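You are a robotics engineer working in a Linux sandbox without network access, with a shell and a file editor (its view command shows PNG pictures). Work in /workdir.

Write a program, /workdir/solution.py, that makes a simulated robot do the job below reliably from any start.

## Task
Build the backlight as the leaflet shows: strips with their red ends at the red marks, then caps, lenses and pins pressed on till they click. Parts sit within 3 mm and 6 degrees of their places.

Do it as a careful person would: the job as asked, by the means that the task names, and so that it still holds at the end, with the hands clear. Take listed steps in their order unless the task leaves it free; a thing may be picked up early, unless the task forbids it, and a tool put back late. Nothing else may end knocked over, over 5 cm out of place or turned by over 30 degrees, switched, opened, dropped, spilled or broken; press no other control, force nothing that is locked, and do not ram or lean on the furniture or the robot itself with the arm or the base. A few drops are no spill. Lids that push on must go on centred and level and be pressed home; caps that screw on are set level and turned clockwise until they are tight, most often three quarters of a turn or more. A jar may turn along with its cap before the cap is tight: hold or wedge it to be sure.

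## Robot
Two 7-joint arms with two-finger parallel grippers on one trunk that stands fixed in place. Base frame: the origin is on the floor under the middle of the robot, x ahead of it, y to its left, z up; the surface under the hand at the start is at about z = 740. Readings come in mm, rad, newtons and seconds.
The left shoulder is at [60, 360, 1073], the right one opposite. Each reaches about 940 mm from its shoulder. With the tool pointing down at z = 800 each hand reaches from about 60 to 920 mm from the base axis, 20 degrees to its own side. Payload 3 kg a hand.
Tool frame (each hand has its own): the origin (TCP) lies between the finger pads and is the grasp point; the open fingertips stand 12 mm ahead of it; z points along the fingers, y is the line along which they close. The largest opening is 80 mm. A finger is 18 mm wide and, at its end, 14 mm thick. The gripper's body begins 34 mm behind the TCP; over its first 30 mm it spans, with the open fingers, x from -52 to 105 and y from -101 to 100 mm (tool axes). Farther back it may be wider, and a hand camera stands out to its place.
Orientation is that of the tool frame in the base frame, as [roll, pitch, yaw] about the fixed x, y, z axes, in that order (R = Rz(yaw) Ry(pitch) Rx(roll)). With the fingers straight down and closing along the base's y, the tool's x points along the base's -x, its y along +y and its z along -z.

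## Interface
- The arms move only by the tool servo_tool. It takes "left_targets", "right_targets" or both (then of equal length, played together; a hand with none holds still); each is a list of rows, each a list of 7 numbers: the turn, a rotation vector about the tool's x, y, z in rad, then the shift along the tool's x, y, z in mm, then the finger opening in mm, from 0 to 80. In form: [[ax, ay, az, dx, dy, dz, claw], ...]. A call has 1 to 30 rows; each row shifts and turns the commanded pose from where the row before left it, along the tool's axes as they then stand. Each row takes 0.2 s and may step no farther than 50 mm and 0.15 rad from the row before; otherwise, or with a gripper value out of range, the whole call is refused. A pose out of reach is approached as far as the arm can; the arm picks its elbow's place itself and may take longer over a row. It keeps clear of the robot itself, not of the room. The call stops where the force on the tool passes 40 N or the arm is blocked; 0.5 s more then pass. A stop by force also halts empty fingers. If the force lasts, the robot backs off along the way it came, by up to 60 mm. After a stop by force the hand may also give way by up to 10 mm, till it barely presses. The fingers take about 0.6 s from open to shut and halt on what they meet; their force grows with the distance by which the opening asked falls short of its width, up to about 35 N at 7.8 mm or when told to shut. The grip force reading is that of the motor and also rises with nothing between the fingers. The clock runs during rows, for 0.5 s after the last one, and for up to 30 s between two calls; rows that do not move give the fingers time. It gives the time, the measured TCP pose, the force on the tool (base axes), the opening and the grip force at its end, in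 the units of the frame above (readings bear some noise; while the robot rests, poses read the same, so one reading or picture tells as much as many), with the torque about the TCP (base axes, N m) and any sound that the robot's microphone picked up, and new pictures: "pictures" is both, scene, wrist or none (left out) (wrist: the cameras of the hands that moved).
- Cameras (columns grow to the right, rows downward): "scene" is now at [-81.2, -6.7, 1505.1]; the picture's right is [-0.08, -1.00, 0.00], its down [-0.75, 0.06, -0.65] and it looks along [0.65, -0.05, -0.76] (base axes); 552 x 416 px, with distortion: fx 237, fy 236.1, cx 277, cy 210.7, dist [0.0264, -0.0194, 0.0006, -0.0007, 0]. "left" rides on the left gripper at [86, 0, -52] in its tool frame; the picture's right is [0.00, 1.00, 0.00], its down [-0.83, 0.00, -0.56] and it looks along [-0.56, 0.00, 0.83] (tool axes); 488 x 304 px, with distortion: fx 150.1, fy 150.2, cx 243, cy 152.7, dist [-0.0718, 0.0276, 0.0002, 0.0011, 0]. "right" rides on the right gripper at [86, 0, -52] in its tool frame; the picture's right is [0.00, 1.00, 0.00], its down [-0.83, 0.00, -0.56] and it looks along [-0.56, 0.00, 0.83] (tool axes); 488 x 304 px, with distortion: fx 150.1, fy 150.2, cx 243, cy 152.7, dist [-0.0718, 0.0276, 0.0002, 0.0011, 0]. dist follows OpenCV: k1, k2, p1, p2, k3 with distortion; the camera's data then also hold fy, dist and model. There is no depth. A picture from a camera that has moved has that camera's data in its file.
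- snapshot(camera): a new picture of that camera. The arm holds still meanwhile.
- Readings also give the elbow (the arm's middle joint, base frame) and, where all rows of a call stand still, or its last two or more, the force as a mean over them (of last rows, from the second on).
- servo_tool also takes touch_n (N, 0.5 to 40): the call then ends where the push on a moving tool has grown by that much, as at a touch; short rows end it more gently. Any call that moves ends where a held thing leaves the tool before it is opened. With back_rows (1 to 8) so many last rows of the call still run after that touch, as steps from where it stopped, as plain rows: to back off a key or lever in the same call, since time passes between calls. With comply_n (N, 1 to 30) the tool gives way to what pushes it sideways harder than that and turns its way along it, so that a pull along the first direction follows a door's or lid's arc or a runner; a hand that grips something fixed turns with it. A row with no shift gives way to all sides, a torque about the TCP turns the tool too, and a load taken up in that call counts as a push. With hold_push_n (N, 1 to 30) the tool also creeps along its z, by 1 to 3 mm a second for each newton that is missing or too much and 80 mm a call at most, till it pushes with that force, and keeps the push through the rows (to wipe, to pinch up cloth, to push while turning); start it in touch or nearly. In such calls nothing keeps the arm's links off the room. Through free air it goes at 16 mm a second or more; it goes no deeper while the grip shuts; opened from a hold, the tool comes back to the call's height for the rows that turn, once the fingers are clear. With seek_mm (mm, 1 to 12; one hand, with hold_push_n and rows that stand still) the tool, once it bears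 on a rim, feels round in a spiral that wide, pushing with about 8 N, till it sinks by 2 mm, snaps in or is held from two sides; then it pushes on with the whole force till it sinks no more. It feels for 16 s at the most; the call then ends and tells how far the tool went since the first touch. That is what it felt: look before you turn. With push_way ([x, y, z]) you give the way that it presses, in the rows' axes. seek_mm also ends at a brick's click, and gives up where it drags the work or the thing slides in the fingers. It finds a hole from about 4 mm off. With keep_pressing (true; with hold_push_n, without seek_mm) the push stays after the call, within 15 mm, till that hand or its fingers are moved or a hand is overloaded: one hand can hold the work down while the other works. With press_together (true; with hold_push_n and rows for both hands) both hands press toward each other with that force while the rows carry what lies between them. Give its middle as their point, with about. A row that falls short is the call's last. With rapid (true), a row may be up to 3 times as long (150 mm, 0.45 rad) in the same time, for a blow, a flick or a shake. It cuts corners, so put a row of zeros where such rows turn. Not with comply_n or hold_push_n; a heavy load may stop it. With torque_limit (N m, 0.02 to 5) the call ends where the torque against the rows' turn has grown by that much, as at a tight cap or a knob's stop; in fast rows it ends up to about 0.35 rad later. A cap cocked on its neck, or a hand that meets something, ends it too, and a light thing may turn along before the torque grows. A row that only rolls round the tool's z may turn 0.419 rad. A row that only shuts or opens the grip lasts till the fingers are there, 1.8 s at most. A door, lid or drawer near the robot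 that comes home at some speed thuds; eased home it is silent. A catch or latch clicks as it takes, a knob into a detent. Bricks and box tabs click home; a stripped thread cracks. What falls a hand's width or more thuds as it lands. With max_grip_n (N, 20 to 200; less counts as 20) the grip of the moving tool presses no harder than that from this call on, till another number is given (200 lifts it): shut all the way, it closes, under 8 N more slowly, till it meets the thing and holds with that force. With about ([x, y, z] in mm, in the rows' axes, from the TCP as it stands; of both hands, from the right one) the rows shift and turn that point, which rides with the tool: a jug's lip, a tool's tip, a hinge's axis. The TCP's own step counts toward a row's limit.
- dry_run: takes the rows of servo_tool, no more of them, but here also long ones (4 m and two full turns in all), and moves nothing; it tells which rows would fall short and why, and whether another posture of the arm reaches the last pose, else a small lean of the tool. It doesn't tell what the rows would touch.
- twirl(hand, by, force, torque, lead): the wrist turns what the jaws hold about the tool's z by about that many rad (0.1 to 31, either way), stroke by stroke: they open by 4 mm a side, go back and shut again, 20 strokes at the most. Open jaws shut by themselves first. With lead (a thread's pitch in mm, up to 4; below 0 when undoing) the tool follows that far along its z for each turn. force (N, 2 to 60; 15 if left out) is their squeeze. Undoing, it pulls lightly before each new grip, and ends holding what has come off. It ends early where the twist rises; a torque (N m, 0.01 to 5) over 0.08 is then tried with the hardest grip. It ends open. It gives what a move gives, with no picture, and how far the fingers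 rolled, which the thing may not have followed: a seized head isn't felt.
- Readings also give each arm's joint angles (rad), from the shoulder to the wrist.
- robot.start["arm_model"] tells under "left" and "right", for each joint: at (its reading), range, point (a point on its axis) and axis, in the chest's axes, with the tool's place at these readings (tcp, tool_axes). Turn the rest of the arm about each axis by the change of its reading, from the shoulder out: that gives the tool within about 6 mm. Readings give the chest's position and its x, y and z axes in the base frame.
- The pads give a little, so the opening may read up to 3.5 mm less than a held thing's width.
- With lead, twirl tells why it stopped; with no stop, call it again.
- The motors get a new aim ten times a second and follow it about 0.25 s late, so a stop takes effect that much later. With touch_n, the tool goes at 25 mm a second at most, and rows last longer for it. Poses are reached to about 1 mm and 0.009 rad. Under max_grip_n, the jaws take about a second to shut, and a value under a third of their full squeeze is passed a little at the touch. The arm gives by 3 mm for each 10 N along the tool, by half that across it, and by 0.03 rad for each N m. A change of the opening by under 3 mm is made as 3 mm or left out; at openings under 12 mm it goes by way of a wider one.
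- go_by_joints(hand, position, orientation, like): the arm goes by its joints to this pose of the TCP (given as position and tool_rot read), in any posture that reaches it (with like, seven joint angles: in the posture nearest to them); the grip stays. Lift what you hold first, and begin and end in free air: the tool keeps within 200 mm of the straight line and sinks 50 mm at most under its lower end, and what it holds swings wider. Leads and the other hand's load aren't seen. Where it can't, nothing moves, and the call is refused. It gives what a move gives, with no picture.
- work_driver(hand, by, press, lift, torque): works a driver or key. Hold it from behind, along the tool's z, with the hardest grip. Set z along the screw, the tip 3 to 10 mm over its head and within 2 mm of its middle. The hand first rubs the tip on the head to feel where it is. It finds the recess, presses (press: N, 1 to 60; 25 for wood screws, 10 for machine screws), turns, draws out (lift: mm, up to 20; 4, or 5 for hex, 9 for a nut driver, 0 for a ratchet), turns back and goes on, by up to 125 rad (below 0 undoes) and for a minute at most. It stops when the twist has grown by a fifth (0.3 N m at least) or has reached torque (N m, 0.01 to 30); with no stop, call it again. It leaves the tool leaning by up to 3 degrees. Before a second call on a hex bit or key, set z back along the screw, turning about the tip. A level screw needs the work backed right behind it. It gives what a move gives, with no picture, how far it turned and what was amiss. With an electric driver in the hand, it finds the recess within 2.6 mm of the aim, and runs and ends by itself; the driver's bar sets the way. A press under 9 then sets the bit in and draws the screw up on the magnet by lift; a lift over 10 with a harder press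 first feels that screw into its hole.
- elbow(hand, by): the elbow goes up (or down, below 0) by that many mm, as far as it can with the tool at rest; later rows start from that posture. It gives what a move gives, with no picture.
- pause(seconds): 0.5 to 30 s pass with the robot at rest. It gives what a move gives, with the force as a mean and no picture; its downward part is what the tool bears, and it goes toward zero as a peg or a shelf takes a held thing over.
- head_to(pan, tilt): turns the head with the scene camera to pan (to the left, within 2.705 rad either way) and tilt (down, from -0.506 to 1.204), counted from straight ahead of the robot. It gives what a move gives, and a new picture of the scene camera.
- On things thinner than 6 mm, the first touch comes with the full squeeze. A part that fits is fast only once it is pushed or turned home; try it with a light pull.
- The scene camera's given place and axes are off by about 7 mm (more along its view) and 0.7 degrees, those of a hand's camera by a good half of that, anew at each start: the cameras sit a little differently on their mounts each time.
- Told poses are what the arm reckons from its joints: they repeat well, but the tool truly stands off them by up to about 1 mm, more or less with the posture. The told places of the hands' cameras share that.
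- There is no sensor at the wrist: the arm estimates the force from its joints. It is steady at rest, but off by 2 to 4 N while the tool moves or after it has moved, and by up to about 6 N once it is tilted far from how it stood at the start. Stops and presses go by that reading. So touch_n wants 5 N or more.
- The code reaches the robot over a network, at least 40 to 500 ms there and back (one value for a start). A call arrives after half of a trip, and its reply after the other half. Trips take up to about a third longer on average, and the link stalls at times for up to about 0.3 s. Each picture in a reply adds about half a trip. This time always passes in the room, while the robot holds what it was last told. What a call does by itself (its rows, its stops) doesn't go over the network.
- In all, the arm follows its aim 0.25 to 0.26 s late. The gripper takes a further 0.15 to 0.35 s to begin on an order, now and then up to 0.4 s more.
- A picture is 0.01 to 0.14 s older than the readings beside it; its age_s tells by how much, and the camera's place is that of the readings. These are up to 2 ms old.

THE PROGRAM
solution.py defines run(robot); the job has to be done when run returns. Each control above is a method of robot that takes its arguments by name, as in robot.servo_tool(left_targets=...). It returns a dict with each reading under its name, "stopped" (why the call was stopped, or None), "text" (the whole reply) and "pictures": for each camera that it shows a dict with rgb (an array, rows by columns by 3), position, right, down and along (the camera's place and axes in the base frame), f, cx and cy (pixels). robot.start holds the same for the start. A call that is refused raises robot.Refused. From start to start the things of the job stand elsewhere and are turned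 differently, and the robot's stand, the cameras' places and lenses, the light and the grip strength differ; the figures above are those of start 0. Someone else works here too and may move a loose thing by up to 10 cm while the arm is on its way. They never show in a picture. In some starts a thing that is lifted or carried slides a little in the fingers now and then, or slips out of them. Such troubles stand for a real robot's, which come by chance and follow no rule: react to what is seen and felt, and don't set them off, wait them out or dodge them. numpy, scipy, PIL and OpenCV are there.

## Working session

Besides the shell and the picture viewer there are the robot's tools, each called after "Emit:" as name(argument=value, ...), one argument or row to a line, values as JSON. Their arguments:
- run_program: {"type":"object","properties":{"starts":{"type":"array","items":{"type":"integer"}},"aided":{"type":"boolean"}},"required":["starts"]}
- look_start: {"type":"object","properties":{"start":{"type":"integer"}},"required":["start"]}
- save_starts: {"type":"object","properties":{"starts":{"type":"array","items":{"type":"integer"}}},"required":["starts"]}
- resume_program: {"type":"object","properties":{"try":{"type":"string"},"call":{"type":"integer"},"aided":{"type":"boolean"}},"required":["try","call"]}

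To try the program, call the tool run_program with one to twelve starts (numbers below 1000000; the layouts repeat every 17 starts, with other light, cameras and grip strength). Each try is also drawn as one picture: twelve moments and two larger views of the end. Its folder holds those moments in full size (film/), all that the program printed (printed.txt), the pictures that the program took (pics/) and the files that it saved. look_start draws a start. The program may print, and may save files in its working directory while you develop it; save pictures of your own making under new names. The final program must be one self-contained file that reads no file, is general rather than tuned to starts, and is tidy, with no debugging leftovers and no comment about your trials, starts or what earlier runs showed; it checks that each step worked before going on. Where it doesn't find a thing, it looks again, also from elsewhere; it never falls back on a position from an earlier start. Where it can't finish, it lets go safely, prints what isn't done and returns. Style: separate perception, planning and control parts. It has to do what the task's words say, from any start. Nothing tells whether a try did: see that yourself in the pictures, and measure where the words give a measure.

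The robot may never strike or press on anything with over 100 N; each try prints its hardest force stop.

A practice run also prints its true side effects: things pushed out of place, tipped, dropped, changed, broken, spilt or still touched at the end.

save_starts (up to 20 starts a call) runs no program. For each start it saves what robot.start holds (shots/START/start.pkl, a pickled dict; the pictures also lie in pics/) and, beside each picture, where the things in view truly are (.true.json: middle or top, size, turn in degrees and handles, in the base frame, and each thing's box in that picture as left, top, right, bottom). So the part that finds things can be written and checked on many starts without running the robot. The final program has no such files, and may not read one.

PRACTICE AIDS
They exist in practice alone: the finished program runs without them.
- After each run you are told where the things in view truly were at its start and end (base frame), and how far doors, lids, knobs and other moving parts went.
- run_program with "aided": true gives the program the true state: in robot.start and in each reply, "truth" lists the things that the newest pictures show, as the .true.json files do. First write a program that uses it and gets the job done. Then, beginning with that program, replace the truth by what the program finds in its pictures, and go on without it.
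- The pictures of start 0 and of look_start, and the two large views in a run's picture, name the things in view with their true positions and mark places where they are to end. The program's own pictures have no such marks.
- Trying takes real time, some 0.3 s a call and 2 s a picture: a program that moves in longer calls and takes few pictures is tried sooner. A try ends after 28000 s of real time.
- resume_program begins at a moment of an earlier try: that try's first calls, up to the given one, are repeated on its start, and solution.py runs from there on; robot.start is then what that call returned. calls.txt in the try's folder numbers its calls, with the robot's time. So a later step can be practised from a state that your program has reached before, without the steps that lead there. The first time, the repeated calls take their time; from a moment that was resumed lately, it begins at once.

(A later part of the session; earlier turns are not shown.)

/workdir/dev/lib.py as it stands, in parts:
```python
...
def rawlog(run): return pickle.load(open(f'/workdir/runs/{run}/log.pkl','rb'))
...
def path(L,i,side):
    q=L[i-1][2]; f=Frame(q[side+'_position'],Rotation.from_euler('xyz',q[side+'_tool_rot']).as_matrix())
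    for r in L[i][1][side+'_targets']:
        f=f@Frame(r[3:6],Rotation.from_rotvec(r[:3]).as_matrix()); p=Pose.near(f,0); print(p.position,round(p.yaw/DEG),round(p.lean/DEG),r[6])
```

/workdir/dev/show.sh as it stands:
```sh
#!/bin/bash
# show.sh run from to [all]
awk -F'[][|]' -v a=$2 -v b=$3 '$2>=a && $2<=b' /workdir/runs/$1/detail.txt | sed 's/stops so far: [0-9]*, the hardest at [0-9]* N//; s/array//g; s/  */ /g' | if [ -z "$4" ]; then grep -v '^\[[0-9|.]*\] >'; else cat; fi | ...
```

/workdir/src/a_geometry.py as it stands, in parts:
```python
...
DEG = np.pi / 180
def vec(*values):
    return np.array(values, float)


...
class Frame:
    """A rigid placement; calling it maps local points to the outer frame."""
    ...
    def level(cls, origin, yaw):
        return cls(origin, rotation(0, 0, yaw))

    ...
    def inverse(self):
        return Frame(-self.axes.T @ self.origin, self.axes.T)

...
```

```bash
cd /workdir; grep '!!' runs/020_*/detail.txt | cut -c1-170; ls runs/020_start68
```

```text
runs/020_start52/detail.txt:[348|730.1] !! Trying again: no loose pin is in sight.
runs/020_start52/detail.txt:[350|733.9] !! Trying again: the right arm finds no way.
runs/020_start52/detail.txt:[383|813.3] !! The backlight is built.
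runs/020_start53/detail.txt:[448|913.1] !! The backlight is built.
runs/020_start55/detail.txt:[320|673.7] !! Trying again: no loose lens is in sight.
runs/020_start55/detail.txt:[452|984.3] !! The backlight is built.
runs/020_start57/detail.txt:[50|168.0] !! Trying again: the right hand lost its load.
runs/020_start57/detail.txt:[359|713.4] !! Trying again: the lens did not click.
runs/020_start57/detail.txt:[498|1052.5] !! The backlight is built.
runs/020_start58/detail.txt:[137|352.4] !! Trying again: no loose cap is in sight.
runs/020_start58/detail.txt:[291|672.8] !! Trying again: no loose lens is in sight.
runs/020_start58/detail.txt:[396|912.6] !! The backlight is built.
runs/020_start59/detail.txt:[118|280.4] !! Trying again: the fingers did not find what was seen.
runs/020_start59/detail.txt:[247|525.2] !! Trying again: the left hand lost its load.
runs/020_start59/detail.txt:[437|950.5] !! The backlight is built.
runs/020_start61/detail.txt:[41|166.0] !! Trying again: the right hand lost its load.
runs/020_start61/detail.txt:[190|501.6] !! Trying again: the left hand lost its load.
runs/020_start61/detail.txt:[357|844.7] !! Trying again: the left hand lost its load.
runs/020_start61/detail.txt:[495|1102.9] !! Trying again: the pin did not go onto its seat.
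runs/020_start61/detail.txt:[582|1261.9] !! Trying again: the pin did not go into the holder.
runs/020_start61/detail.txt:[603|1341.5] !! Trying again: the left hand lost its load.
runs/020_start61/detail.txt:[633|1440.0] !! Trying again: the left hand lost its load.
runs/020_start61/detail.txt:[653|1512.0] !! Trying again: the left hand lost its load.
runs/020_start61/detail.txt:[684|1619.7] !! Trying again: the left hand lost its load.
runs/020_start61/detail.txt:[757|1813.0] !! The backlight is built.
runs/020_start63/detail.txt:[335|651.6] !! Trying again: the lens did not click.
runs/020_start63/detail.txt:[474|982.9] !! The backlight is built.
runs/020_start64/detail.txt:[392|861.9] !! The backlight is built.
runs/020_start65/detail.txt:[447|1096.1] !! The backlight is built.
runs/020_start66/detail.txt:[139|383.9] !! Trying again: no loose cap is in sight.
runs/020_start66/detail.txt:[418|1053.6] !! The backlight is built.
runs/020_start68/detail.txt:[247|491.9] !! Trying again: the lens did not click.
runs/020_start68/detail.txt:[331|652.1] !! Trying again: the lens did not click.
runs/020_start68/detail.txt:[417|820.9] !! Trying again: the lens did not click.
runs/020_start68/detail.txt:[434|876.4] !! Trying again: a pin is not where it was.
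runs/020_start68/detail.txt:[456|954.7] !! Trying again: no loose lens is in sight.
runs/020_start68/detail.txt:[539|1115.3] !! Trying again: the lens did not click.
runs/020_start68/detail.txt:[615|1265.7] !! Trying again: the lens did not click.
runs/020_start68/detail.txt:[736|1460.4] !! Trying again: the lens did not go onto its seat.
runs/020_start68/detail.txt:[785|1558.2] !! Trying again: the lens did not click.
runs/020_start68/detail.txt:[893|1831.2] !! The backlight is built.
calls.txt
detail.txt
film
film.png
log.pkl
pics
printed.txt
solution.py
states.pkl
```

```bash
cd /workdir; W=190 dev/show.sh 020_start68 20 130 | grep -v 'chassis (\|examine'; 
```

```text
[28|86.9] SURVEY 740.5 {'cha': (562, -34, 17), 'lea': (864, -56, 6), 'hol': (677, 270, 0), 'boa': (712, -412, 163), 'rac': (672, -272, 0)} strips 3 {'cap': 6, 'lens': 9, 'pin': 2}
[28|86.9] ADVANCE None
[33|129.1] lower right (673,-222,768.1 y180 l0) over 0.2 xy [-0.2 -0.7] yaw 0.26 F [-0.2 -0.1 -0.5] 
[34|130.3] grip 18.9 [-0.2 0. 7.7] seating
[35|133.2] in hand (([ 0.3, -0.4, 0.2]), ([-0.1, -0.3, -0.3]))
[36|134.7] in hand (([-0.3, 0. , -0.1]), ([ 0.3, -0.2, 0. ]))
[37|136.8] lower right (546,23,761.2 y197 l0) over -0.1 xy [0.5 0.1] yaw 0.07 F [ 0. -0.5 0.4] 
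[41|143.6] LAID
[41|143.6] ADVANCE None
[43|151.7] lower right (673,-272,768.3 y-0 l-0) over 0.0 xy [-0. -0.8] yaw -0.07 F [-1.5 -0.5 -0.4] 
[44|153.1] grip 18.9 [-0. 0. 7.5] seating
[46|157.0] in hand (([-0.3, 0.1, -0.4]), ([ 0.2, 0. , -0. ]))
[47|158.5] in hand (([0.1, 0.3, 0.2]), ([0. , 0.4, 0. ]))
[49|161.9] lower right (563,-34,761.2 y17 l0) over 0.0 xy [0.6 0.3] yaw 0.24 F [-1.2 -1.7 1.4] 
[53|168.4] LAID
[53|168.4] ADVANCE None
[55|176.9] lower right (674,-323,768.1 y180 l0) over 0.1 xy [ 0.3 -0.1] yaw 0.27 F [-0.5 -0.1 -0.9] 
[56|178.3] grip 18.9 [ 0.3 -0. 7.6] seating
[57|181.0] in hand (([-0.1, -0.5, -0.1]), ([-0.2, 0.1, -0.3]))
[58|182.5] in hand (([ 0.1, 0.1, -0. ]), ([ 0.5, -0.6, 0.1]))
[59|184.7] lower right (581,-91,761.6 y197 l0) over -0.3 xy [0.3 0.2] yaw 0.14 F [-0.5 1.2 1.9] 
[63|192.1] LAID
[64|193.7] ADVANCE cap
[65|196.9] INSPECT right cap[ 495.3 -369.9 746. ] t0 y0 q0.96 T cap d[ 0.7 -0.1 -1. ] t0 y28.0
[67|204.0] lower right (497,-371,755.6 y165 l10) over 0.1 xy [ 0.3 -0.2] yaw -0.03 F [-0.3 0. -1.1] 
[68|205.4] grip 10.9 [-0.3 -0. 10.2] seating
[71|212.1] lower right (436,-11,769.9 y180 l10) over 5.9 xy [-0.5 0. ] yaw 0.28 F [-1.1 -1.7 -0.7] touch 
[73|213.8] PRESS 13 3/3@5.2 -1/2@2.2 xy [-1.3 -0.4] op 10.9
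[78|217.8] PRESS 27 1/1@0.5 6/2@0.4 10/3@0.3 15/2@0.2 20/4@-0.7! xy [-1.3 -0.1] op 10.9
[81|221.7] SEATED 4
[81|221.7] ADVANCE cap
[82|225.7] INSPECT right cap[ 706.9 -400.9 758. ] t0 y0 q0.98 T cap d[ 0.1 0.9 -1. ] t0 y-1.0
[84|230.6] lower right (707,-401,767.3 y105 l0) over -0.1 xy [ 0.4 -0. ] yaw 0.11 F [-0.2 -0.7 -0.5] CLICK
[85|232.0] grip 10.8 [-0.1 0. 9.4] seating
[88|239.2] lower right (675,62,768.8 y75 l0) over 0.9 xy [0.2 0.1] yaw -0.2 F [-0.6 -0.5 0.4] touch 
[95|244.8] PRESS 27 4/2@0.8 8/5@0.8 10/3@0.7 13/5@0.7 16/5@0.6 19/5@0.5 21/6@-0.5! xy [-0.1 0.2] op 10.8
[98|248.8] SEATED 5
[98|248.8] ADVANCE cap
[99|252.6] INSPECT right cap[ 760.6 -405.7 758. ] t0 y0 q0.98 T cap d[ 0.4 0.7 -1. ] t0 y-107.0
[101|257.6] lower right (761,-406,767.7 y75 l0) over -0.2 xy [ 0.1 -0.4] yaw -0.31 F [-0.1 -0.7 -1.1] CLICK
[102|259.0] grip 11.1 [-0.3 0. 9.3] seating
[105|265.9] lower right (692,4,768.6 y45 l0) over 1.1 xy [0.6 0.8] yaw 0.13 F [-0.2 0.1 0.1] touch 
[111|270.8] PRESS 27 3/2@1.0 7/4@1.0 9/1@0.9 13/3@0.9 17/5@0.8 18/4@-0.1! xy [0.3 0.6] op 11.1
[114|274.8] SEATED 6
[114|274.8] ADVANCE cap
[115|279.0] INSPECT right cap[ 613.5 -529.9 746. ] t0 y0 q0.97 T cap d[ 0.5 -0.1 -1. ] t0 y-27.0
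[117|284.2] lower right (613,-530,755.2 y45 l0) over -0.4 xy [0. 0.2] yaw -0.1 F [-0.2 -1. -1.8] CLICK
[118|285.4] grip 11.1 [0.2 0. 9.1] seating
[121|292.6] lower right (710,-52,768.4 y0 l0) over 5.7 xy [0.1 0.2] yaw -0.32 F [-0.8 -0.7 0.2] touch 
[123|294.2] PRESS 13 -0/1@3.2 0/0@1.1 xy [0. 0.4] op 11.1
[128|298.3] PRESS 27 4/1@0.9 6/3@0.8 9/1@0.7 12/3@0.7 15/4@-0.3! xy [-0.3 0.3] op 11.1
```

```bash
cd /workdir; W=200 dev/show.sh 020_start68 205 345 | grep -v 'examine'; 
```

```text
[205|440.9] lower left (639,-9,767.3 y45 l0) over 0.4 xy [0.7 0.2] yaw -0.22 F [-0.4 1.4 1.9] 
[212|446.7] PRESS 27 6/2@0.3 10/4@0.2 14/4@0.1 17/5@0.1 18/2@0.1 21/4@-0.1 24/3@-0.9! xy [1.1 0.5] op 16.8
[215|450.8] SEATED 12
[215|450.8] ADVANCE lens
[216|453.7] INSPECT left lens[654.2 270.7 756.6] t0 y0 q0.99 T lens d[46.8 -0.7 -0.6] t0 y-90.0
[218|459.2] lower left (654,271,766.0 y45 l0) over -0.1 xy [ 0.2 -0.3] yaw 0.01 F [-1.3 -0.2 0.5] CLICK
[219|460.6] grip 16.8 [-0. 0. 9.4] seating
[220|463.7] chassis (([560.8, -32.9, 740.5]), 17.23)
[221|466.2] lower left (561,-33,767.0 y45 l0) over 1.9 xy [-0. -0.4] yaw 0.18 F [-2. -0.4 -0.5] touch 
[230|473.5] PRESS 27 4/3@2.0 7/3@2.0 11/4@1.9 14/4@1.9 18/6@1.8 21/8@1.1 23/5@0.9 25/5@0.1 28/6@-0.2 xy [-0.3 -0.5] op 17.0
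[233|477.8] FROM ABOVE
[235|481.2] lower left (561,-34,773.7 y45 l0) over 2.1 xy [0.7 0.9] yaw 0.11 F [-1.6 1.4 3.5] 
[245|489.5] PRESS 45 8/3@1.9 12/3@1.8 16/5@1.8 20/6@1.7 21/5@1.7 25/7@1.7 28/5@1.7 32/6@1.6 36/6@1.6 3/3@2.0# xy [1.9 1.3] op 0.0
[247|491.9] !! Trying again: the lens did not click.
[258|519.1] SURVEY 740.5 {'cha': (561, -34, 17), 'lea': (864, -56, 6), 'hol': (677, 270, 0), 'boa': (712, -412, 163), 'rac': (673, -272, 0)} strips 0 {'cap': 0, 'lens': 6, 'pin': 4} pin[ 585.3 -234.3 
[258|519.1] ADVANCE lens
[260|538.9] INSPECT left lens[700.4 271. 756.6] t0 y0 q0.99 T lens d[ 0.6 -1. -0.6] t0 y-90.0
[262|544.2] lower left (700,271,765.9 y45 l0) over 0.5 xy [-0.2 -0.7] yaw -0.22 F [-1.9 -0.3 0.3] 
[263|545.6] grip 16.8 [-0.6 0. 10. ] seating
[264|548.5] chassis (([561.1, -33.2, 740.4]), 17.22)
[265|550.9] lower left (619,47,767.5 y45 l0) over 1.3 xy [ 0.7 -1. ] yaw 0.18 F [-2.3 1.5 1.9] touch 
[272|556.6] PRESS 27 6/4@1.2 9/4@1.1 13/5@1.1 16/4@1.0 20/6@1.0 23/5@0.9 25/5@-0.8! xy [ 1. -0.4] op 16.8
[275|560.6] SEATED 13
[275|560.6] ADVANCE lens
[276|564.0] INSPECT left lens[803.7 232.2 744.6] t0 y0 q0.97 T lens d[ 1.3 -0.2 -0.6] t0 y5.0
[278|569.4] lower left (804,232,754.3 y90 l0) over -0.0 xy [ 0.3 -0.3] yaw -0.01 F [-1.6 0.8 0.1] CLICK
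[279|570.8] grip 16.5 [-0.3 0. 9.5] seating
[280|574.1] chassis (([560.9, -32.9, 740.4]), 17.37)
[281|576.4] lower left (543,24,767.0 y60 l0) over 2.2 xy [-0.2 -0.4] yaw 0.08 F [-1.3 1.4 1.9] touch 
[282|577.2] PRESS 13 5/3@2.1 xy [ 0.1 -0.6] op 16.5
[288|582.0] PRESS 27 9/2@2.0 13/3@2.0 18/5@2.0 22/5@2.0 26/5@2.0 29/5@1.9 xy [ 0.2 -0.4] op 16.4
[291|585.9] SEATED 14
[291|585.9] ADVANCE lens
[292|589.9] INSPECT left lens[688.8 358.3 744.6] t0 y0 q0.99 T lens d[ 1.2 -1.3 -0.6] t0 y-50.0
[294|595.5] lower left (689,358,754.1 y75 l0) over -0.2 xy [-0.1 -0.1] yaw -0.02 F [-2. -0.3 -1.7] CLICK
[295|597.0] grip 16.6 [-0.1 0. 9.3] seating
[296|603.3] chassis (([560.5, -33.1, 740.7]), 17.37)
[297|605.8] lower left (502,-114,767.1 y-105 l0) over 0.3 xy [ 0.5 -0.5] yaw 0.23 F [-1.6 0.5 -1.2] touch CLICK
[300|609.8] SEATED 15
[300|609.8] ADVANCE lens
[301|614.0] INSPECT left lens[744.7 380.1 744.6] t0 y0 q0.98 T lens d[ 1.3 -0.1 -0.6] t0 y30.0
[303|619.7] lower left (745,380,754.1 y-105 l0) over -0.3 xy [ 0.1 -0.3] yaw 0.29 F [-2.1 0.9 -0.6] CLICK
[304|621.1] grip 16.8 [0.3 0. 9.2] seating
[305|625.0] chassis (([560.4, -33. , 741. ]), 17.24)
[306|627.5] lower left (484,-57,767.3 y-135 l0) over 1.9 xy [-0. -0.1] yaw -0.08 F [-2. 1.5 1.6] touch 
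[314|634.0] PRESS 27 6/4@1.9 9/2@1.9 13/4@1.8 18/6@1.8 21/4@1.7 24/6@0.7 24/4@0.0 28/4@-0.4 xy [-0.2 0.1] op 17.0
[317|638.0] FROM ABOVE
[319|641.5] lower left (483,-56,774.2 y-135 l0) over 1.5 xy [ 0. -0.7] yaw -0.0 F [-0.2 1.6 3.7] 
[329|649.7] PRESS 45 8/3@1.4 10/3@1.3 15/5@1.3 18/4@1.2 22/6@1.2 26/3@1.2 30/6@1.1 35/8@1.0 38/6@1.0 5/4@1.2# xy [ 1.3 -0.8] op 10.0
[331|652.1] !! Trying again: the lens did not click.
[344|682.7] SURVEY 740.5 {'cha': (560, -34, 17), 'lea': (860, -52, 6), 'hol': (677, 270, 0), 'boa': (712, -412, 163), 'rac': (672, -272, 0)} strips 0 {'cap': 0, 'lens': 3, 'pin': 6} lens[560.2 -35.5 7
[344|682.7] ADVANCE lens
```

```bash
cd /workdir; W=200 dev/show.sh 020_start68 345 900 | grep -v 'examine\|grip \|ADVANCE\|CLICK$' | cut -c1-180; 
```

```text
[346|705.2] INSPECT left lens[789.9 376.9 744.6] t0 y0 q0.97 T lens d[ 1.1 -0.9 -0.6] t0 y-75.0
[348|710.8] lower left (790,377,754.3 y90 l0) over 0.3 xy [ 0.2 -0.4] yaw -0.3 F [-0.6 0.3 -0.2] 
[351|721.4] chassis (([560.2, -33.3, 740.8]), 17.3)
[352|723.8] lower left (466,0,767.6 y-180 l0) over 1.8 xy [0.8 0.1] yaw 0.23 F [-1.1 -0.4 0.6] touch 
[355|726.2] PRESS 27 5/2@1.7 9/1@1.4 11/3@0.2! xy [ 0.7 -0.1] op 16.2
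[358|730.0] SEATED 16
[359|732.5] chassis (([559.8, -33.2, 740.4]), 17.26)
[360|735.8] INSPECT left lens[559.6 -34.3 757. ] t0 y0 q0.87 T lens d[-15.6 58.3 -0. ] t0 y-24.0
[361|738.4] chassis (([560.4, -33.2, 740.5]), 17.23)
[361|738.4] FROM ABOVE
[363|742.0] lower left (560,-33,773.7 y-165 l0) over 2.4 xy [-0.9 0.3] yaw 0.01 F [-2.4 2.1 0.8] touch 
[373|750.4] PRESS 45 4/4@2.2 7/4@1.7 12/4@1.7 16/6@1.6 20/6@1.6 23/5@1.5 27/5@1.5 31/7@1.6 34/4@1.5 -0/2@2.3# xy [1.5 0.7] op 8.8
[377|758.0] lower left (559,-36,767.1 y-165 l0) over 0.2 xy [0.1 0.6] yaw 0.01 F [-1.2 0.1 -0.8] 
[379|760.9] LIFTED OUT True
[382|775.9] lower left (640,160,754.3 y-165 l0) over -1.0 xy [ 0.5 -0.3] yaw -0.1 F [-1.4 0.8 0.6] 
[384|779.0] SET DOWN
[385|782.1] INSPECT left lens[641.9 161.1 744.6] t0 y0 q0.99 T cap d[ 30.1 -98.1 14.4] t0 y-30.0
[387|787.8] lower left (642,161,754.1 y-120 l0) over -0.2 xy [-0.5 -0.3] yaw -0.01 F [-2.2 0.9 0.8] 
[389|791.9] chassis (([560.6, -33.1, 740.6]), 17.16)
[390|794.1] lower left (560,-33,767.0 y-135 l0) over 2.2 xy [ 0.3 -0.1] yaw -0.08 F [-2.8 1.1 0. ] touch 
[399|801.4] PRESS 27 5/5@2.3 7/4@2.3 12/6@2.2 15/5@2.2 19/8@1.8 20/4@1.3 24/6@1.1 27/3@0.6 30/5@0.6 xy [ 0.2 -0.5] op 16.6
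[402|805.6] FROM ABOVE
[404|809.3] lower left (561,-34,773.8 y-135 l0) over 2.0 xy [ 1. -0.8] yaw -0.0 F [-0.4 0.3 0.3] touch 
[415|818.5] PRESS 45 4/1@1.8 6/3@1.6 11/3@1.6 15/5@1.5 18/4@1.5 22/6@1.4 25/4@1.4 30/6@1.3 32/4@1.3 37/6@1.3 5/3@1.9# xy [3.7 0.2] op 0.0
[417|820.9] !! Trying again: the lens did not click.
[430|851.0] SURVEY 740.5 {'cha': (560, -34, 17), 'lea': (860, -56, 6), 'hol': (677, 270, 0), 'boa': (713, -412, 163), 'rac': (672, -272, 0)} strips 0 {'cap': 0, 'lens': 2, 'pin': 6
[433|871.3] chassis (([561.7, -34.1, 740.7]), 17.33)
[434|876.4] !! Trying again: a pin is not where it was.
[448|910.3] SURVEY 740.5 {'cha': (560, -34, 17), 'lea': (864, -56, 6), 'hol': (677, 270, 0), 'boa': (712, -412, 163), 'rac': (673, -272, 0)} strips 0 {'cap': 0, 'lens': 2, 'pin': 4
[449|925.8] chassis (([562. , -34.1, 740.9]), 17.41)
[449|925.8] INSPECT right gone T lens d[0.4 0.4 0.4] t8 y1.0
[451|933.4] INSPECT left pin[608.4 245.4 756.5] t0 y0 q0.95 T cap d[ 63.6 -182.4 2.5] t0 y-30.0
[453|941.9] INSPECT left pin[467.4 291.9 747. ] t90 y-64 q0.93 T lens d[ 76.6 -267.9 10. ] t0 y-24.0
[454|945.5] chassis (([560. , -33.5, 740.4]), 17.24)
[454|945.5] INSPECT left gone T lens d[ 19.3 -55.2 -0.6] t0 y78.0
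[456|954.7] INSPECT right gone T lens d[-70.8 104.8 -8. ] t0 y130.0
[456|954.7] !! Trying again: no loose lens is in sight.
[468|983.8] SURVEY 740.5 {'cha': (560, -34, 17), 'lea': (860, -56, 6), 'hol': (677, 270, 0), 'boa': (712, -412, 163), 'rac': (673, -273, 0)} strips 0 {'cap': 0, 'lens': 2, 'pin': 5
[469|1005.0] chassis (([561.4, -33.7, 740.5]), 17.33)
[470|1007.9] INSPECT right lens[485.3 -56. 757.7] t0 y0 q0.85 T lens d[-0.3 -0. 0.3] t8 y1.0
[471|1013.4] chassis (([561.7, -34.5, 740.9]), 17.34)
[471|1013.4] FROM ABOVE
[473|1017.0] lower right (485,-58,774.1 y165 l0) over 1.7 xy [ 1. -0.] yaw 0.1 F [-0.4 -1.1 1.4] 
[482|1024.6] PRESS 45 6/2@1.6 11/3@1.5 15/2@1.5 21/5@1.4 26/4@1.4 30/4@1.3 35/5@1.3 40/4@1.3 -0/2@1.9# xy [ 1.8 -0.4] op 7.9
[486|1032.0] chassis (([561.8, -34.3, 740.8]), 17.36)
[486|1032.0] FROM ABOVE
[488|1035.5] lower right (485,-58,774.0 y165 l0) over 2.1 xy [ 0.7 -0.8] yaw -0.01 F [ 0.3 -1.5 2. ] 
[496|1042.2] PRESS 45 8/3@1.8 11/4@1.8 16/4@1.7 20/4@1.6 26/5@1.6 29/3@1.4 35/5@1.4 -0/0@2.0# xy [ 2.3 -1.4] op 0.0
[500|1050.4] lower right (485,-58,768.8 y165 l0) over 0.3 xy [0.2 0. ] yaw -0.01 F [-0.6 -0.6 -0.9] 
[502|1053.2] LIFTED OUT True
[505|1061.8] lower right (480,120,754.4 y165 l0) over 1.9 xy [1. 0.] yaw 0.1 F [-0.8 1. 0.3] touch 
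[507|1064.7] SET DOWN
[510|1075.3] INSPECT left lens[477.8 120.5 744.6] t0 y0 q0.99 T lens d[ 0.2 -0.5 -0.6] t0 y1.0
[512|1081.5] lower left (478,120,753.9 y-0 l0) over 0.3 xy [-0.3 -0.1] yaw 0.21 F [-1.5 1.7 -0.4] 
[514|1088.4] chassis (([560.4, -33.2, 740.7]), 17.12)
[515|1090.8] lower left (484,-57,767.6 y-135 l0) over 0.7 xy [ 0.4 -0.5] yaw 0.32 F [-1.9 0.2 0.7] touch 
[522|1096.5] PRESS 27 5/3@0.9 8/2@0.8 13/4@0.8 17/6@0.8 21/6@0.7 24/6@0.4 25/5@-1.3 xy [-0.3 -0.8] op 17.2
[525|1101.0] FROM ABOVE
[527|1104.5] lower left (484,-58,773.9 y-135 l-0) over 2.1 xy [0.7 0.4] yaw -0.06 F [-1.2 0.3 1.4] touch 
[537|1112.9] PRESS 45 4/2@1.9 8/2@1.6 12/3@1.8 16/3@1.7 20/5@1.6 24/6@1.6 28/5@1.6 32/6@1.5 33/4@1.5 4/4@1.7# xy [1.5 1.1] op 10.1
[539|1115.3] !! Trying again: the lens did not click.
[550|1143.2] SURVEY 740.5 {'cha': (560, -35, 17), 'lea': (864, -56, 6), 'hol': (677, 270, 0), 'boa': (713, -411, 163), 'rac': (672, -272, 0)} strips 0 {'cap': 0, 'lens': 2, 'pin': 
[551|1161.8] chassis (([561.5, -34.3, 740.7]), 17.36)
[551|1161.8] INSPECT right gone T lens d[ 0.3 -0.9 0.4] t12 y-133.0
[552|1164.5] chassis (([561.3, -34.2, 740.4]), 17.33)
[555|1171.9] INSPECT right lens[565.3 -36. 762.5] t90 y-20 q0.56 T lens d[-22.3 59. -5.5] t0 y-24.0
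[557|1182.0] chassis (([560.6, -34.2, 740.6]), 17.47)
[557|1182.0] FROM ABOVE
[559|1185.5] lower right (561,-34,773.8 y-15 l0) over 2.1 xy [ 0.6 -0.5] yaw 0.13 F [1.4 0.6 2.7] 
[569|1193.9] PRESS 45 8/1@2.0 12/3@2.0 14/4@1.9 17/3@1.9 22/5@1.8 26/7@1.8 29/5@1.7 34/7@1.7 37/5@1.6 4/1@2.0# xy [ 1.7 -0.6] op 10.1
[574|1205.1] lower right (560,-36,767.4 y-15 l0) over -0.4 xy [0.1 0.7] yaw 0.07 F [-0.5 -0.6 0.6] 
[576|1207.9] LIFTED OUT True
[579|1216.0] lower right (480,120,753.7 y-15 l0) over 0.4 xy [0.4 0.1] yaw 0.13 F [-0.3 -1.1 -0.7] touch 
[581|1218.8] SET DOWN
[583|1226.8] INSPECT left lens[478.8 120.9 744.6] t0 y0 q0.99 T lens d[ 1.2 -0.9 -0.6] t0 y-110.0
[585|1232.6] lower left (479,121,754.0 y0 l0) over 0.7 xy [ 0.4 -0. ] yaw 0.03 F [-1.5 0.8 -0.2] 
[587|1236.5] chassis (([560.2, -33.7, 740.7]), 17.35)
[588|1238.6] lower left (561,-34,768.0 y0 l0) over 1.5 xy [-0.3 0.4] yaw -0.02 F [-1.7 0.8 -0.7] touch 
[597|1245.9] PRESS 27 4/3@1.7 6/2@1.6 11/4@1.6 14/4@1.5 18/6@0.8 20/5@0.5 24/4@0.1 27/6@-0.4 28/4@-0.4 xy [-0.6 0. ] op 16.4
[600|1250.2] FROM ABOVE
[602|1253.9] lower left (560,-34,773.9 y0 l0) over 1.7 xy [0.7 0.3] yaw -0.07 F [-1.2 1.2 0.8] touch 
[613|1263.2] PRESS 45 4/3@1.6 8/2@1.6 11/4@1.5 16/6@1.5 19/6@1.4 22/7@1.4 26/7@1.3 29/7@1.3 32/7@1.2 36/7@1.2 2/1@1.4# xy [1.9 0.2] op 10.1
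[615|1265.7] !! Trying again: the lens did not click.
[628|1295.4] SURVEY 740.5 {'cha': (560, -35, 17), 'lea': (864, -56, 6), 'hol': (677, 270, 0), 'boa': (712, -412, 163), 'rac': (673, -272, 0)} strips 0 {'cap': 0, 'lens': 2, 'pin': 
[629|1314.0] chassis (([561.6, -35.2, 740.9]), 17.43)
[629|1314.0] INSPECT right gone T lens d[-13.9 62.7 -6.2] t0 y-24.0
[630|1316.7] chassis (([561.7, -35. , 741. ]), 17.43)
[631|1324.6] INSPECT right lens[482.9 -61. 757.6] t0 y0 q0.81 T lens d[-0.9 -0. 0.4] t12 y-136.0
[633|1330.9] lower right (483,-61,767.2 y180 l0) over -0.2 xy [ 0.2 -0.4] yaw 0.29 F [ 0.7 -0.1 -0.7] 
[635|1334.1] LIFTED OUT True
[638|1342.8] lower right (480,120,753.9 y180 l0) over 0.3 xy [0.4 0.3] yaw 0.23 F [-1.5 0.7 -0.5] touch 
[640|1345.6] SET DOWN
[642|1355.2] INSPECT left lens[478.7 119.6 744.6] t0 y0 q0.99 T lens d[ 0.3 -0.6 -0.6] t0 y-136.0
[644|1361.2] lower left (479,120,753.9 y0 l0) over 0.5 xy [0.1 0.1] yaw 0.03 F [-1.6 0.5 -0.5] 
[646|1365.2] chassis (([560.1, -34.2, 740.6]), 17.32)
[648|1368.5] lower left (560,-34,767.6 y0 l0) over 9.7 xy [ 0.8 -0.3] yaw 0.03 F [0.3 0.6 0.2] touch 
[652|1371.7] PRESS 13 3/1@9.5 7/2@9.4 12/3@9.4 15/2@9.4 xy [ 1.2 -0.8] op 16.8
[656|1376.8] lower left (561,-34,767.6 y0 l0) over 9.4 xy [0.3 0.1] yaw 0.02 F [-0.6 1.2 0.5] touch 
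[660|1380.1] PRESS 13 4/2@9.3 7/3@9.3 11/3@9.3 15/5@9.3 xy [ 0.4 -0.2] op 16.8
[664|1385.5] lower left (559,-34,767.6 y0 l0) over 9.3 xy [ 0.3 -1. ] yaw -0.03 F [-2.1 1.4 -1.3] touch 
[669|1389.5] PRESS 13 2/2@9.2 6/3@9.3 10/5@9.2 13/4@9.1 17/6@9.1 xy [ 0.1 -0.8] op 16.8
[673|1394.8] lower left (560,-33,767.6 y0 l0) over 9.5 xy [ 0.3 -0.7] yaw -0.02 F [-1.6 0.4 -0.7] touch 
[677|1398.0] PRESS 13 2/2@9.3 6/3@9.3 10/4@9.3 13/4@9.3 xy [ 0.4 -0.7] op 16.8
[681|1403.3] lower left (560,-35,767.6 y0 l0) over 4.8 xy [-0.9 -0.1] yaw 0.02 F [-1.1 0.2 -0.8] touch 
[686|1407.3] PRESS 13 3/3@4.7 6/2@4.6 8/3@4.5 11/3@4.4 15/5@4.2 xy [-0.1 -0.2] op 16.8
[690|1412.8] lower left (563,-34,767.6 y0 l0) over 4.9 xy [ 0.5 -0.1] yaw 0.02 F [-1.7 1.8 0. ] touch 
[694|1416.1] PRESS 13 3/4@4.7 6/2@4.6 10/4@4.4 14/6@4.3 xy [ 0.9 -0.2] op 16.8
[698|1421.2] lower left (558,-34,767.6 y0 l0) over 5.0 xy [ 0.9 -0.1] yaw -0.09 F [ 0. 0.8 -0.6] touch 
[702|1424.4] PRESS 13 2/2@4.8 7/4@4.7 10/3@4.5 14/5@4.4 xy [ 1.4 -0.7] op 16.8
[706|1429.6] lower left (561,-33,767.6 y0 l0) over 4.9 xy [ 0.3 -0.2] yaw -0.21 F [-2. 0.6 0.1] touch 
[710|1432.8] PRESS 13 3/4@4.6 6/2@4.3 11/4@4.2 14/4@4.1 xy [ 0.3 -0.2] op 16.8
[714|1438.0] lower left (559,-35,767.6 y0 l0) over 5.0 xy [0.4 0.3] yaw 0.21 F [-0.5 1.4 0.1] touch 
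[718|1441.3] PRESS 13 2/2@5.0 6/2@4.8 10/3@4.6 14/5@4.5 xy [0.1 0.2] op 16.8
[722|1446.3] lower left (561,-35,767.6 y0 l0) over 5.1 xy [ 0.4 -0.2] yaw -0.09 F [-2.6 1.7 0.2] touch 
[726|1449.5] PRESS 13 3/3@5.0 6/2@4.8 11/5@4.6 14/5@4.8 xy [-0.2 0. ] op 16.8
[730|1454.7] lower left (559,-33,767.6 y0 l0) over 5.0 xy [0.8 0. ] yaw -0.09 F [-1.2 0.5 0.6] touch 
[734|1458.0] PRESS 13 4/3@4.8 7/3@4.6 11/3@4.3 15/6@4.2 xy [ 1.1 -0.1] op 16.8
[736|1460.4] !! Trying again: the lens did not go onto its seat.
[747|1486.6] SURVEY 740.5 {'cha': (560, -35, 17), 'lea': (860, -56, 6), 'hol': (677, 270, 0), 'boa': (712, -412, 163), 'rac': (673, -272, 0)} strips 0 {'cap': 0, 'lens': 1, 'pin': 
[751|1512.2] lower left (640,160,754.6 y0 l0) over -0.6 xy [1. 0.3] yaw -0.03 F [-1.7 1.4 0.2] 
[753|1515.0] SET DOWN
[754|1517.4] INSPECT left lens[640.5 160.8 744.6] t0 y0 q0.98 T lens d[ 0.5 -0.8 -0.6] t0 y-136.0
[756|1523.1] lower left (640,161,753.9 y0 l0) over -0.4 xy [-0.4 -0.2] yaw 0.09 F [-1.2 1.8 -0.5] 
[758|1529.6] chassis (([560.4, -34.3, 740.6]), 17.14)
[759|1532.0] lower left (484,-58,766.8 y-135 l0) over 2.1 xy [ 0.4 -0.3] yaw 0.21 F [-2.1 1.2 -1.9] touch 
[768|1539.3] PRESS 27 3/4@2.2 6/2@2.2 10/4@2.1 15/6@2.1 18/6@1.7 21/5@1.2 22/5@0.4 26/5@0.4 29/4@0.1 xy [ 0.3 -0.7] op 16.9
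[771|1543.8] FROM ABOVE
[773|1547.3] lower left (484,-59,773.8 y-135 l0) over 1.9 xy [ 0.5 -0.5] yaw -0.0 F [-1.7 1.1 0.3] touch 
[783|1555.8] PRESS 45 3/3@1.8 7/4@2.0 11/5@2.0 15/4@1.9 19/6@1.8 23/6@1.8 27/6@1.8 31/6@1.7 36/8@1.7 -0/2@2.5# xy [1. 0.4] op 10.0
[785|1558.2] !! Trying again: the lens did not click.
[796|1585.9] SURVEY 740.5 {'cha': (560, -35, 17), 'lea': (860, -56, 6), 'hol': (677, 270, 0), 'boa': (713, -411, 163), 'rac': (673, -272, 0)} strips 0 {'cap': 0, 'lens': 2, 'pin': 
[797|1605.6] chassis (([561.1, -34.9, 740.6]), 17.35)
[798|1612.0] INSPECT right lens[502.5 -79.4 753.1] t90 y-17 q0.75 T lens d[-4.5 0.4 -0.1] t90 y20.0
[801|1625.5] lower right (501,-86,759.6 y106 l35) over -0.4 xy [0.1 0.3] yaw -0.08 F [ 0.2 -0.1 -0.6] 
[803|1628.6] LIFTED OUT False
[807|1640.3] lower right (478,-274,755.6 y105 l-50) over -0.7 xy [-0.1 0.3] yaw -0.01 F [-0.4 -0.5 -0.5] 
[809|1642.9] SET DOWN
[811|1647.2] INSPECT right lens[ 477.7 -279.1 744.6] t0 y0 q0.99 T lens d[ 0.3 0.1 -0.6] t0 y47.0
[813|1655.2] lower right (478,-279,755.2 y180 l10) over 0.0 xy [ 0.1 -0.7] yaw -0.13 F [-1.4 0.1 0.3] 
[815|1659.3] chassis (([561.9, -35.4, 740.5]), 17.45)
[819|1665.4] SEATED 17
[820|1669.2] INSPECT right gone T lens d[-73.4 206.7 -8. ] t0 y131.0
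[821|1672.2] chassis (([559.6, -35.6, 740.5]), 17.38)
[822|1676.1] INSPECT right lens[562.3 -52.1 748. ] t0 y0 q0.70 T lens d[ 15.7 -40.9 9. ] t0 y78.0
[826|1687.8] LIFTED OUT True
[831|1703.3] SET DOWN
[833|1711.4] INSPECT left lens[480.1 119.9 744.6] t0 y0 q0.98 T lens d[ 0.9 -0.9 -0.6] t0 y-94.0
[835|1717.2] lower left (480,120,754.0 y-0 l0) over -0.6 xy [0.1 0.1] yaw 0.09 F [-2.1 1. -1.1] 
[837|1720.9] chassis (([559.5, -34.9, 740.6]), 17.42)
[838|1723.0] lower left (560,-35,766.6 y0 l0) over 1.6 xy [ 0.3 -0. ] yaw 0.21 F [-1.2 0.5 -1.3] touch 
[843|1727.0] PRESS 27 1/2@0.5 4/3@0.4 7/2@0.3 11/4@0.3 13/2@-0.4! xy [0.4 0.2] op 16.9
[846|1731.5] SEATED 18
[848|1739.1] chassis (([558.2, -35.3, 740.4]), 17.42)
[848|1739.1] filled? lens at (80, 0) None
[851|1743.8] chassis (([558.4, -35.6, 740.7]), 17.45)
[853|1751.2] INSPECT left pin[608.6 245.6 756.5] t0 y0 q0.96 T cap d[ 60.4 -183.6 2.5] t0 y-30.0
[857|1761.7] chassis (([556.7, -34.2, 740.7]), 17.34)
[859|1765.2] lower left (604,-51,764.9 y-75 l0) over 4.1 xy [ 0.6 -0.6] yaw 0.02 F [-1.2 -0.5 -1.3] touch 
[864|1769.2] PRESS 21 3/3@4.1 7/5@4.0 10/4@3.6 11/4@3.1 10/1@0.2! xy [ 0.5 -0.5] op 11.8
[867|1773.1] SEATED 19
[869|1780.3] INSPECT left pin[467. 291.8 746.9] t90 y-64 q0.92 T lens d[ 72. -269.8 10.1] t0 y-24.0
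[875|1797.8] lower left (608,304,768.0 y-90 l41) over -0.9 xy [0.4 0.2] yaw -0.05 F [-3.1 2.5 -0.2] 
[877|1800.7] SET DOWN
[878|1803.8] INSPECT left pin[607. 295.7 756.5] t0 y0 q0.98 T cap d[ 61. -233.7 2.5] t0 y-30.0
[880|1809.2] lower left (607,295,766.5 y-90 l0) over 0.0 xy [0.2 0.2] yaw 0.41 F [-2.1 0.8 -2.1] 
[882|1813.7] chassis (([556.3, -34.4, 740.7]), 17.35)
[884|1817.1] lower left (509,-18,765.2 y-75 l0) over 4.6 xy [ 0.6 -0.3] yaw 0.08 F [-2.5 1. -1.3] touch 
[888|1820.3] PRESS 21 2/4@4.6 6/3@4.6 10/3@4.0 7/2@1.0! xy [ 0.4 -0.2] op 11.4
[891|1824.2] SEATED 20
[892|1827.1] chassis (([555.9, -34.3, 740.2]), 17.33)
[893|1831.2] !! The backlight is built.
```

```bash
cd /workdir; W=220 dev/show.sh 020_start68 286 300 all; python3 - <<'E'
import sys; sys.path.insert(0,'dev')
from lib import *
L=rawlog('020_start68')
for i in (288,289,290,296,297,298,299): print(i,L[i][2].get('heard'),L[i][2]['left_position'],L[i][2]['left_contact_force'])
print(L[-1][2].keys())
E
```

```text
[288|582.0] PRESS 27 9/2@2.0 13/3@2.0 18/5@2.0 22/5@2.0 26/5@2.0 29/5@1.9 xy [ 0.2 -0.4] op 16.4
[291|585.9] SEATED 14
[291|585.9] ADVANCE lens
[292|589.9] INSPECT left lens[688.8 358.3 744.6] t0 y0 q0.99 T lens d[ 1.2 -1.3 -0.6] t0 y-50.0
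[293|593.0] examine 2 lens[688.9 358.3 744.6] t0 y0 q0.96 q [0.99, 0.92] T lens d[ 1.1 -1.3 -0.6] t0 y-50.0
[294|595.5] lower left (689,358,754.1 y75 l0) over -0.2 xy [-0.1 -0.1] yaw -0.02 F [-2. -0.3 -1.7] CLICK
[295|597.0] grip 16.6 [-0.1 0. 9.3] seating
[296|603.3] chassis (([560.5, -33.1, 740.7]), 17.37)
[297|605.8] lower left (502,-114,767.1 y-105 l0) over 0.3 xy [ 0.5 -0.5] yaw 0.23 F [-1.6 0.5 -1.2] touch CLICK
[300|609.8] SEATED 15
[300|609.8] ADVANCE lens
288 None [543.1, 23.6, 768.9] [-3.7, 3.3, 29.3]
289 snap [542.7, 23.6, 768.4] [-1.2, 1.2, -0.5]
290 None [543.0, 23.4, 768.9] [-1.7, 2.1, 1.1]
296 None [501.5, -113.9, 788.1] [-1.1, 1.5, -1.8]
297 snap [502.6, -114.6, 767.4] [-1.6, 0.5, -1.2]
298 None [502.6, -114.6, 767.4] [-1.9, 0.5, -1.7]
299 None [502.6, -114.5, 768.4] [-1.4, 0.4, -1.2]
dict_keys(['stopped', 'text', 'clock', 'left_position', 'left_tool_rot', 'left_contact_force', 'left_mean force', 'left_moment', 'left_opening', 'left_grasp_force', 'left_joint angles', 'left_elbow', 'right_position', 'right_tool_rot', 'right_contact_force', 'right_mean force', 'right_moment', 'right_opening', 'right_grasp_force', 'right_joint angles', 'right_elbow', "left joints allow a turn about the tool's z of", 'chest position', 'chest axes', 'head pan, tilt', 'stops so far', 'truth', 'pictures'])
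```

```bash
cd /workdir; cat > /tmp/t1.py <<'E'
import sys; sys.path.insert(0,'/workdir/dev')
from lib import *
import os
for run in sorted(os.listdir('/workdir/runs')):
    if not run.startswith(('019','020')): continue
    L=rawlog(run); acc={}
    for i,(n,k,q) in enumerate(L):
        T=q.get('truth') or []
        ch=[t for t in T if 'chassis' in t['name']]
        if not ch: continue
        c=ch[0]; F=Frame.level(c['centre'],c['yaw']*DEG)
        for t in T:
            if 'strip' in t['name'] and abs(t['centre'][2]-755)<1.6:
                p=F.inverse()(vec(*t['centre']))
                if abs(p[0])<10: acc.setdefault(int(round(p[1]/60)),[]).append((*p[:2],(t['yaw']-c['yaw']+90)%180-90))
    print(run,{k:(np.mean(v,0).round(1),len(v)) for k,v in sorted(acc.items())})
print(L[-1][2]['truth'][:3])
E
python3 /tmp/t1.py; sed -n 1,140p src/a_geometry.py
```

```text
019_start54 {-1: (array([  0.1, -60. ,   0. ]), 429), 0: (array([-0.2, -0.5,  0. ]), 419), 1: (array([ 0.1, 59.9, -0.1]), 409)}
019_start67 {-1: (array([  0.6, -60.3,   0. ]), 594), 0: (array([-0.3, -0.3, -0. ]), 583), 1: (array([-0., 60., -0.]), 573)}
020_start52 {-1: (array([  0.5, -60.1,  -0.1]), 329), 0: (array([-0.2,  0. , -0.1]), 339), 1: (array([-0.8, 60.2, -0.1]), 349)}
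020_start53 {-1: (array([  0.2, -60.4,   0. ]), 398), 0: (array([ 0.2, -0.5,  0. ]), 408), 1: (array([ 0.4, 59.4,  0. ]), 418)}
020_start55 {-1: (array([  0.2, -59.8,   0. ]), 416), 0: (array([ 0., -0.,  0.]), 406), 1: (array([ 0.1, 60. ,  0. ]), 396)}
020_start57 {-1: (array([ -0.1, -60.1,  -0. ]), 431), 0: (array([ 0.3, -0.1,  0.1]), 457), 1: (array([ 0.7, 59.9, -0.3]), 467)}
020_start58 {-1: (array([  1. , -60.2,   0. ]), 360), 0: (array([ 0.6, -0.7,  0. ]), 350), 1: (array([ 0.4, 59.6,  0. ]), 339)}
020_start59 {-1: (array([  0.2, -60. ,   0. ]), 379), 0: (array([ 0.3, -0.2,  0. ]), 397), 1: (array([ 0. , 59.7,  0. ]), 408)}
020_start61 {-1: (array([  0.4, -59.8,  -0.1]), 685), 0: (array([ 0.2,  0.3, -0.2]), 695), 1: (array([-0.1, 60.4, -0.1]), 724)}
020_start63 {-1: (array([  0.3, -59.8,   0. ]), 419), 0: (array([0.2, 0.2, 0. ]), 429), 1: (array([ 0.2, 59.8,  0. ]), 439)}
020_start64 {-1: (array([ -0.3, -59.6,   0.1]), 362), 0: (array([-0.2,  0.5,  0. ]), 352), 1: (array([-0.1, 60. , -0. ]), 342)}
020_start65 {-1: (array([  0.4, -59.8,   0.5]), 411), 0: (array([-0.3,  0.3,  0.2]), 400), 1: (array([-0.9, 60. ,  0. ]), 390)}
020_start66 {-1: (array([ -0.6, -59.8,   0. ]), 383), 0: (array([0.1, 0. , 0. ]), 373), 1: (array([-0.1, 60.2, -0. ]), 363)}
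020_start68 {-1: (array([  0.5, -59.8,   0. ]), 835), 0: (array([ 2.6, -0.1,  0.8]), 845), 1: (array([ 0.1, 60.3,  0. ]), 857)}
[{'name': 'backlight chassis', 'centre': [557.0, -34.0, 750.0], 'size': [344.0, 208.0, 21.0], 'yaw': 17.0, 'tilt': 0, 'foot_top_z': [740.0, 761.0]}, {'name': 'diode strip', 'centre': [539.0, 23.0, 755.0], 'size': [300.0, 20.0, 9.0], 'yaw': 17.0, 'tilt': 0, 'foot_top_z': [751.0, 760.0]}, {'name': 'diode strip', 'centre': [559.0, -34.0, 755.0], 'size': [300.0, 20.0, 9.0], 'yaw': 18.0, 'tilt': 0, 'foot_top_z': [750.0, 759.0]}]
"""Builds the backlight: three strips, six caps, nine lenses and two pins.

The file has five parts: geometry and the parts' drawings, perception,
planning, control, and the job itself.  Lengths are in mm, angles in rad.
"""
import contextlib
import copy
import functools
import itertools
from dataclasses import dataclass, field, replace

import cv2
import numpy as np
from numpy.lib.stride_tricks import sliding_window_view
from scipy.ndimage import gaussian_filter1d
from scipy.spatial.transform import Rotation

# =============================================================================
# Geometry
# =============================================================================

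UP = np.array([0.0, 0.0, 1.0])
DEG = np.pi / 180


def vec(*values):
    return np.array(values, float)


def unit(vector):
    return vector / (np.linalg.norm(vector, axis=-1, keepdims=True) + 1e-12)


def wrap(angle):
    return (angle + np.pi) % (2 * np.pi) - np.pi


def heading(yaw):
    return vec(np.cos(yaw), np.sin(yaw), 0)


def bearing(vector):
    return float(np.arctan2(vector[1], vector[0]))


def apart(a, b):
    """Distance between two points as seen from above."""
    return float(np.hypot(a[0] - b[0], a[1] - b[1]))


def rotation(*vector):
    return cv2.Rodrigues(vec(*vector))[0]


class Frame:
    """A rigid placement; calling it maps local points to the outer frame."""

    def __init__(self, origin=(0, 0, 0), axes=np.eye(3)):
        self.origin = np.array(origin, float)
        self.axes = np.array(axes, float)

    @classmethod
    def level(cls, origin, yaw):
        return cls(origin, rotation(0, 0, yaw))

    @classmethod
    def nudge(cls, values):
        """Three shifts followed by a rotation vector."""
        return cls(values[:3], rotation(*values[3:6]))

    def __call__(self, points):
        return np.asarray(points, float) @ self.axes.T + self.origin

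    def __matmul__(self, other):
        return Frame(self(other.origin), self.axes @ other.axes)

    def inverse(self):
        return Frame(-self.axes.T @ self.origin, self.axes.T)

    @property
    def yaw(self):
        return bearing(self.axes[:, 0])

    @property
    def axis(self):
        return self.axes[:, 2]


@dataclass(frozen=True)
class Pose:
    """A tool pose with a level closing line.

    yaw is the way the hand camera faces and is not wrapped, so that it also
    tells how far the wrist is wound.  With lean above 0 the fingers point
    ahead and the camera sinks.
    """
    position: np.ndarray
    yaw: float
    lean: float = 0.0

    @property
    def frame(self):
        axes = rotation(0, 0, self.yaw) @ rotation(0, np.pi - self.lean, 0)
        return Frame(self.position, axes)

    @classmethod
    def placing(cls, tool_point, target, yaw, lean=0.0):
        """The pose that brings a point of the tool to the target."""
        return cls(target - cls(np.zeros(3), yaw, lean).frame(tool_point), yaw, lean)

    @classmethod
    def near(cls, frame, yaw):
        """The pose nearest to a tool frame, wound about as far as yaw."""
        yaw += wrap(bearing(frame.axes[:, 1]) - np.pi / 2 - yaw)
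        return cls(frame.origin, yaw, np.arctan2(frame.axis @ heading(yaw), -frame.axis[2]))

    def moved(self, shift):
        return replace(self, position=self.position + shift)

    def raised(self, height):
        return self.moved(height * UP)

    def steps_to(self, goal, longest, widest):
        """Even steps along the straight way to the goal."""
        shift, turn, tip = goal.position - self.position, goal.yaw - self.yaw, goal.lean - self.lean
        count = int(np.ceil(max(np.linalg.norm(shift) / longest, np.hypot(turn, tip) / widest, 1)))
        return [Pose(self.position + share * shift, self.yaw + share * turn, self.lean + share * tip)
                for share in np.arange(1, count + 1) / count]


def ring(radius, height, count=32):
    angles = np.arange(count) * 2 * np.pi / count
    return np.stack([radius * np.cos(angles), radius * np.sin(angles), np.full(count, float(height))], -1)


def grid(xs, ys, z=0.0):
    """Points in rows of equal y."""
    return np.stack([*np.meshgrid(xs, ys), np.full((len(ys), len(xs)), float(z))], -1)
```

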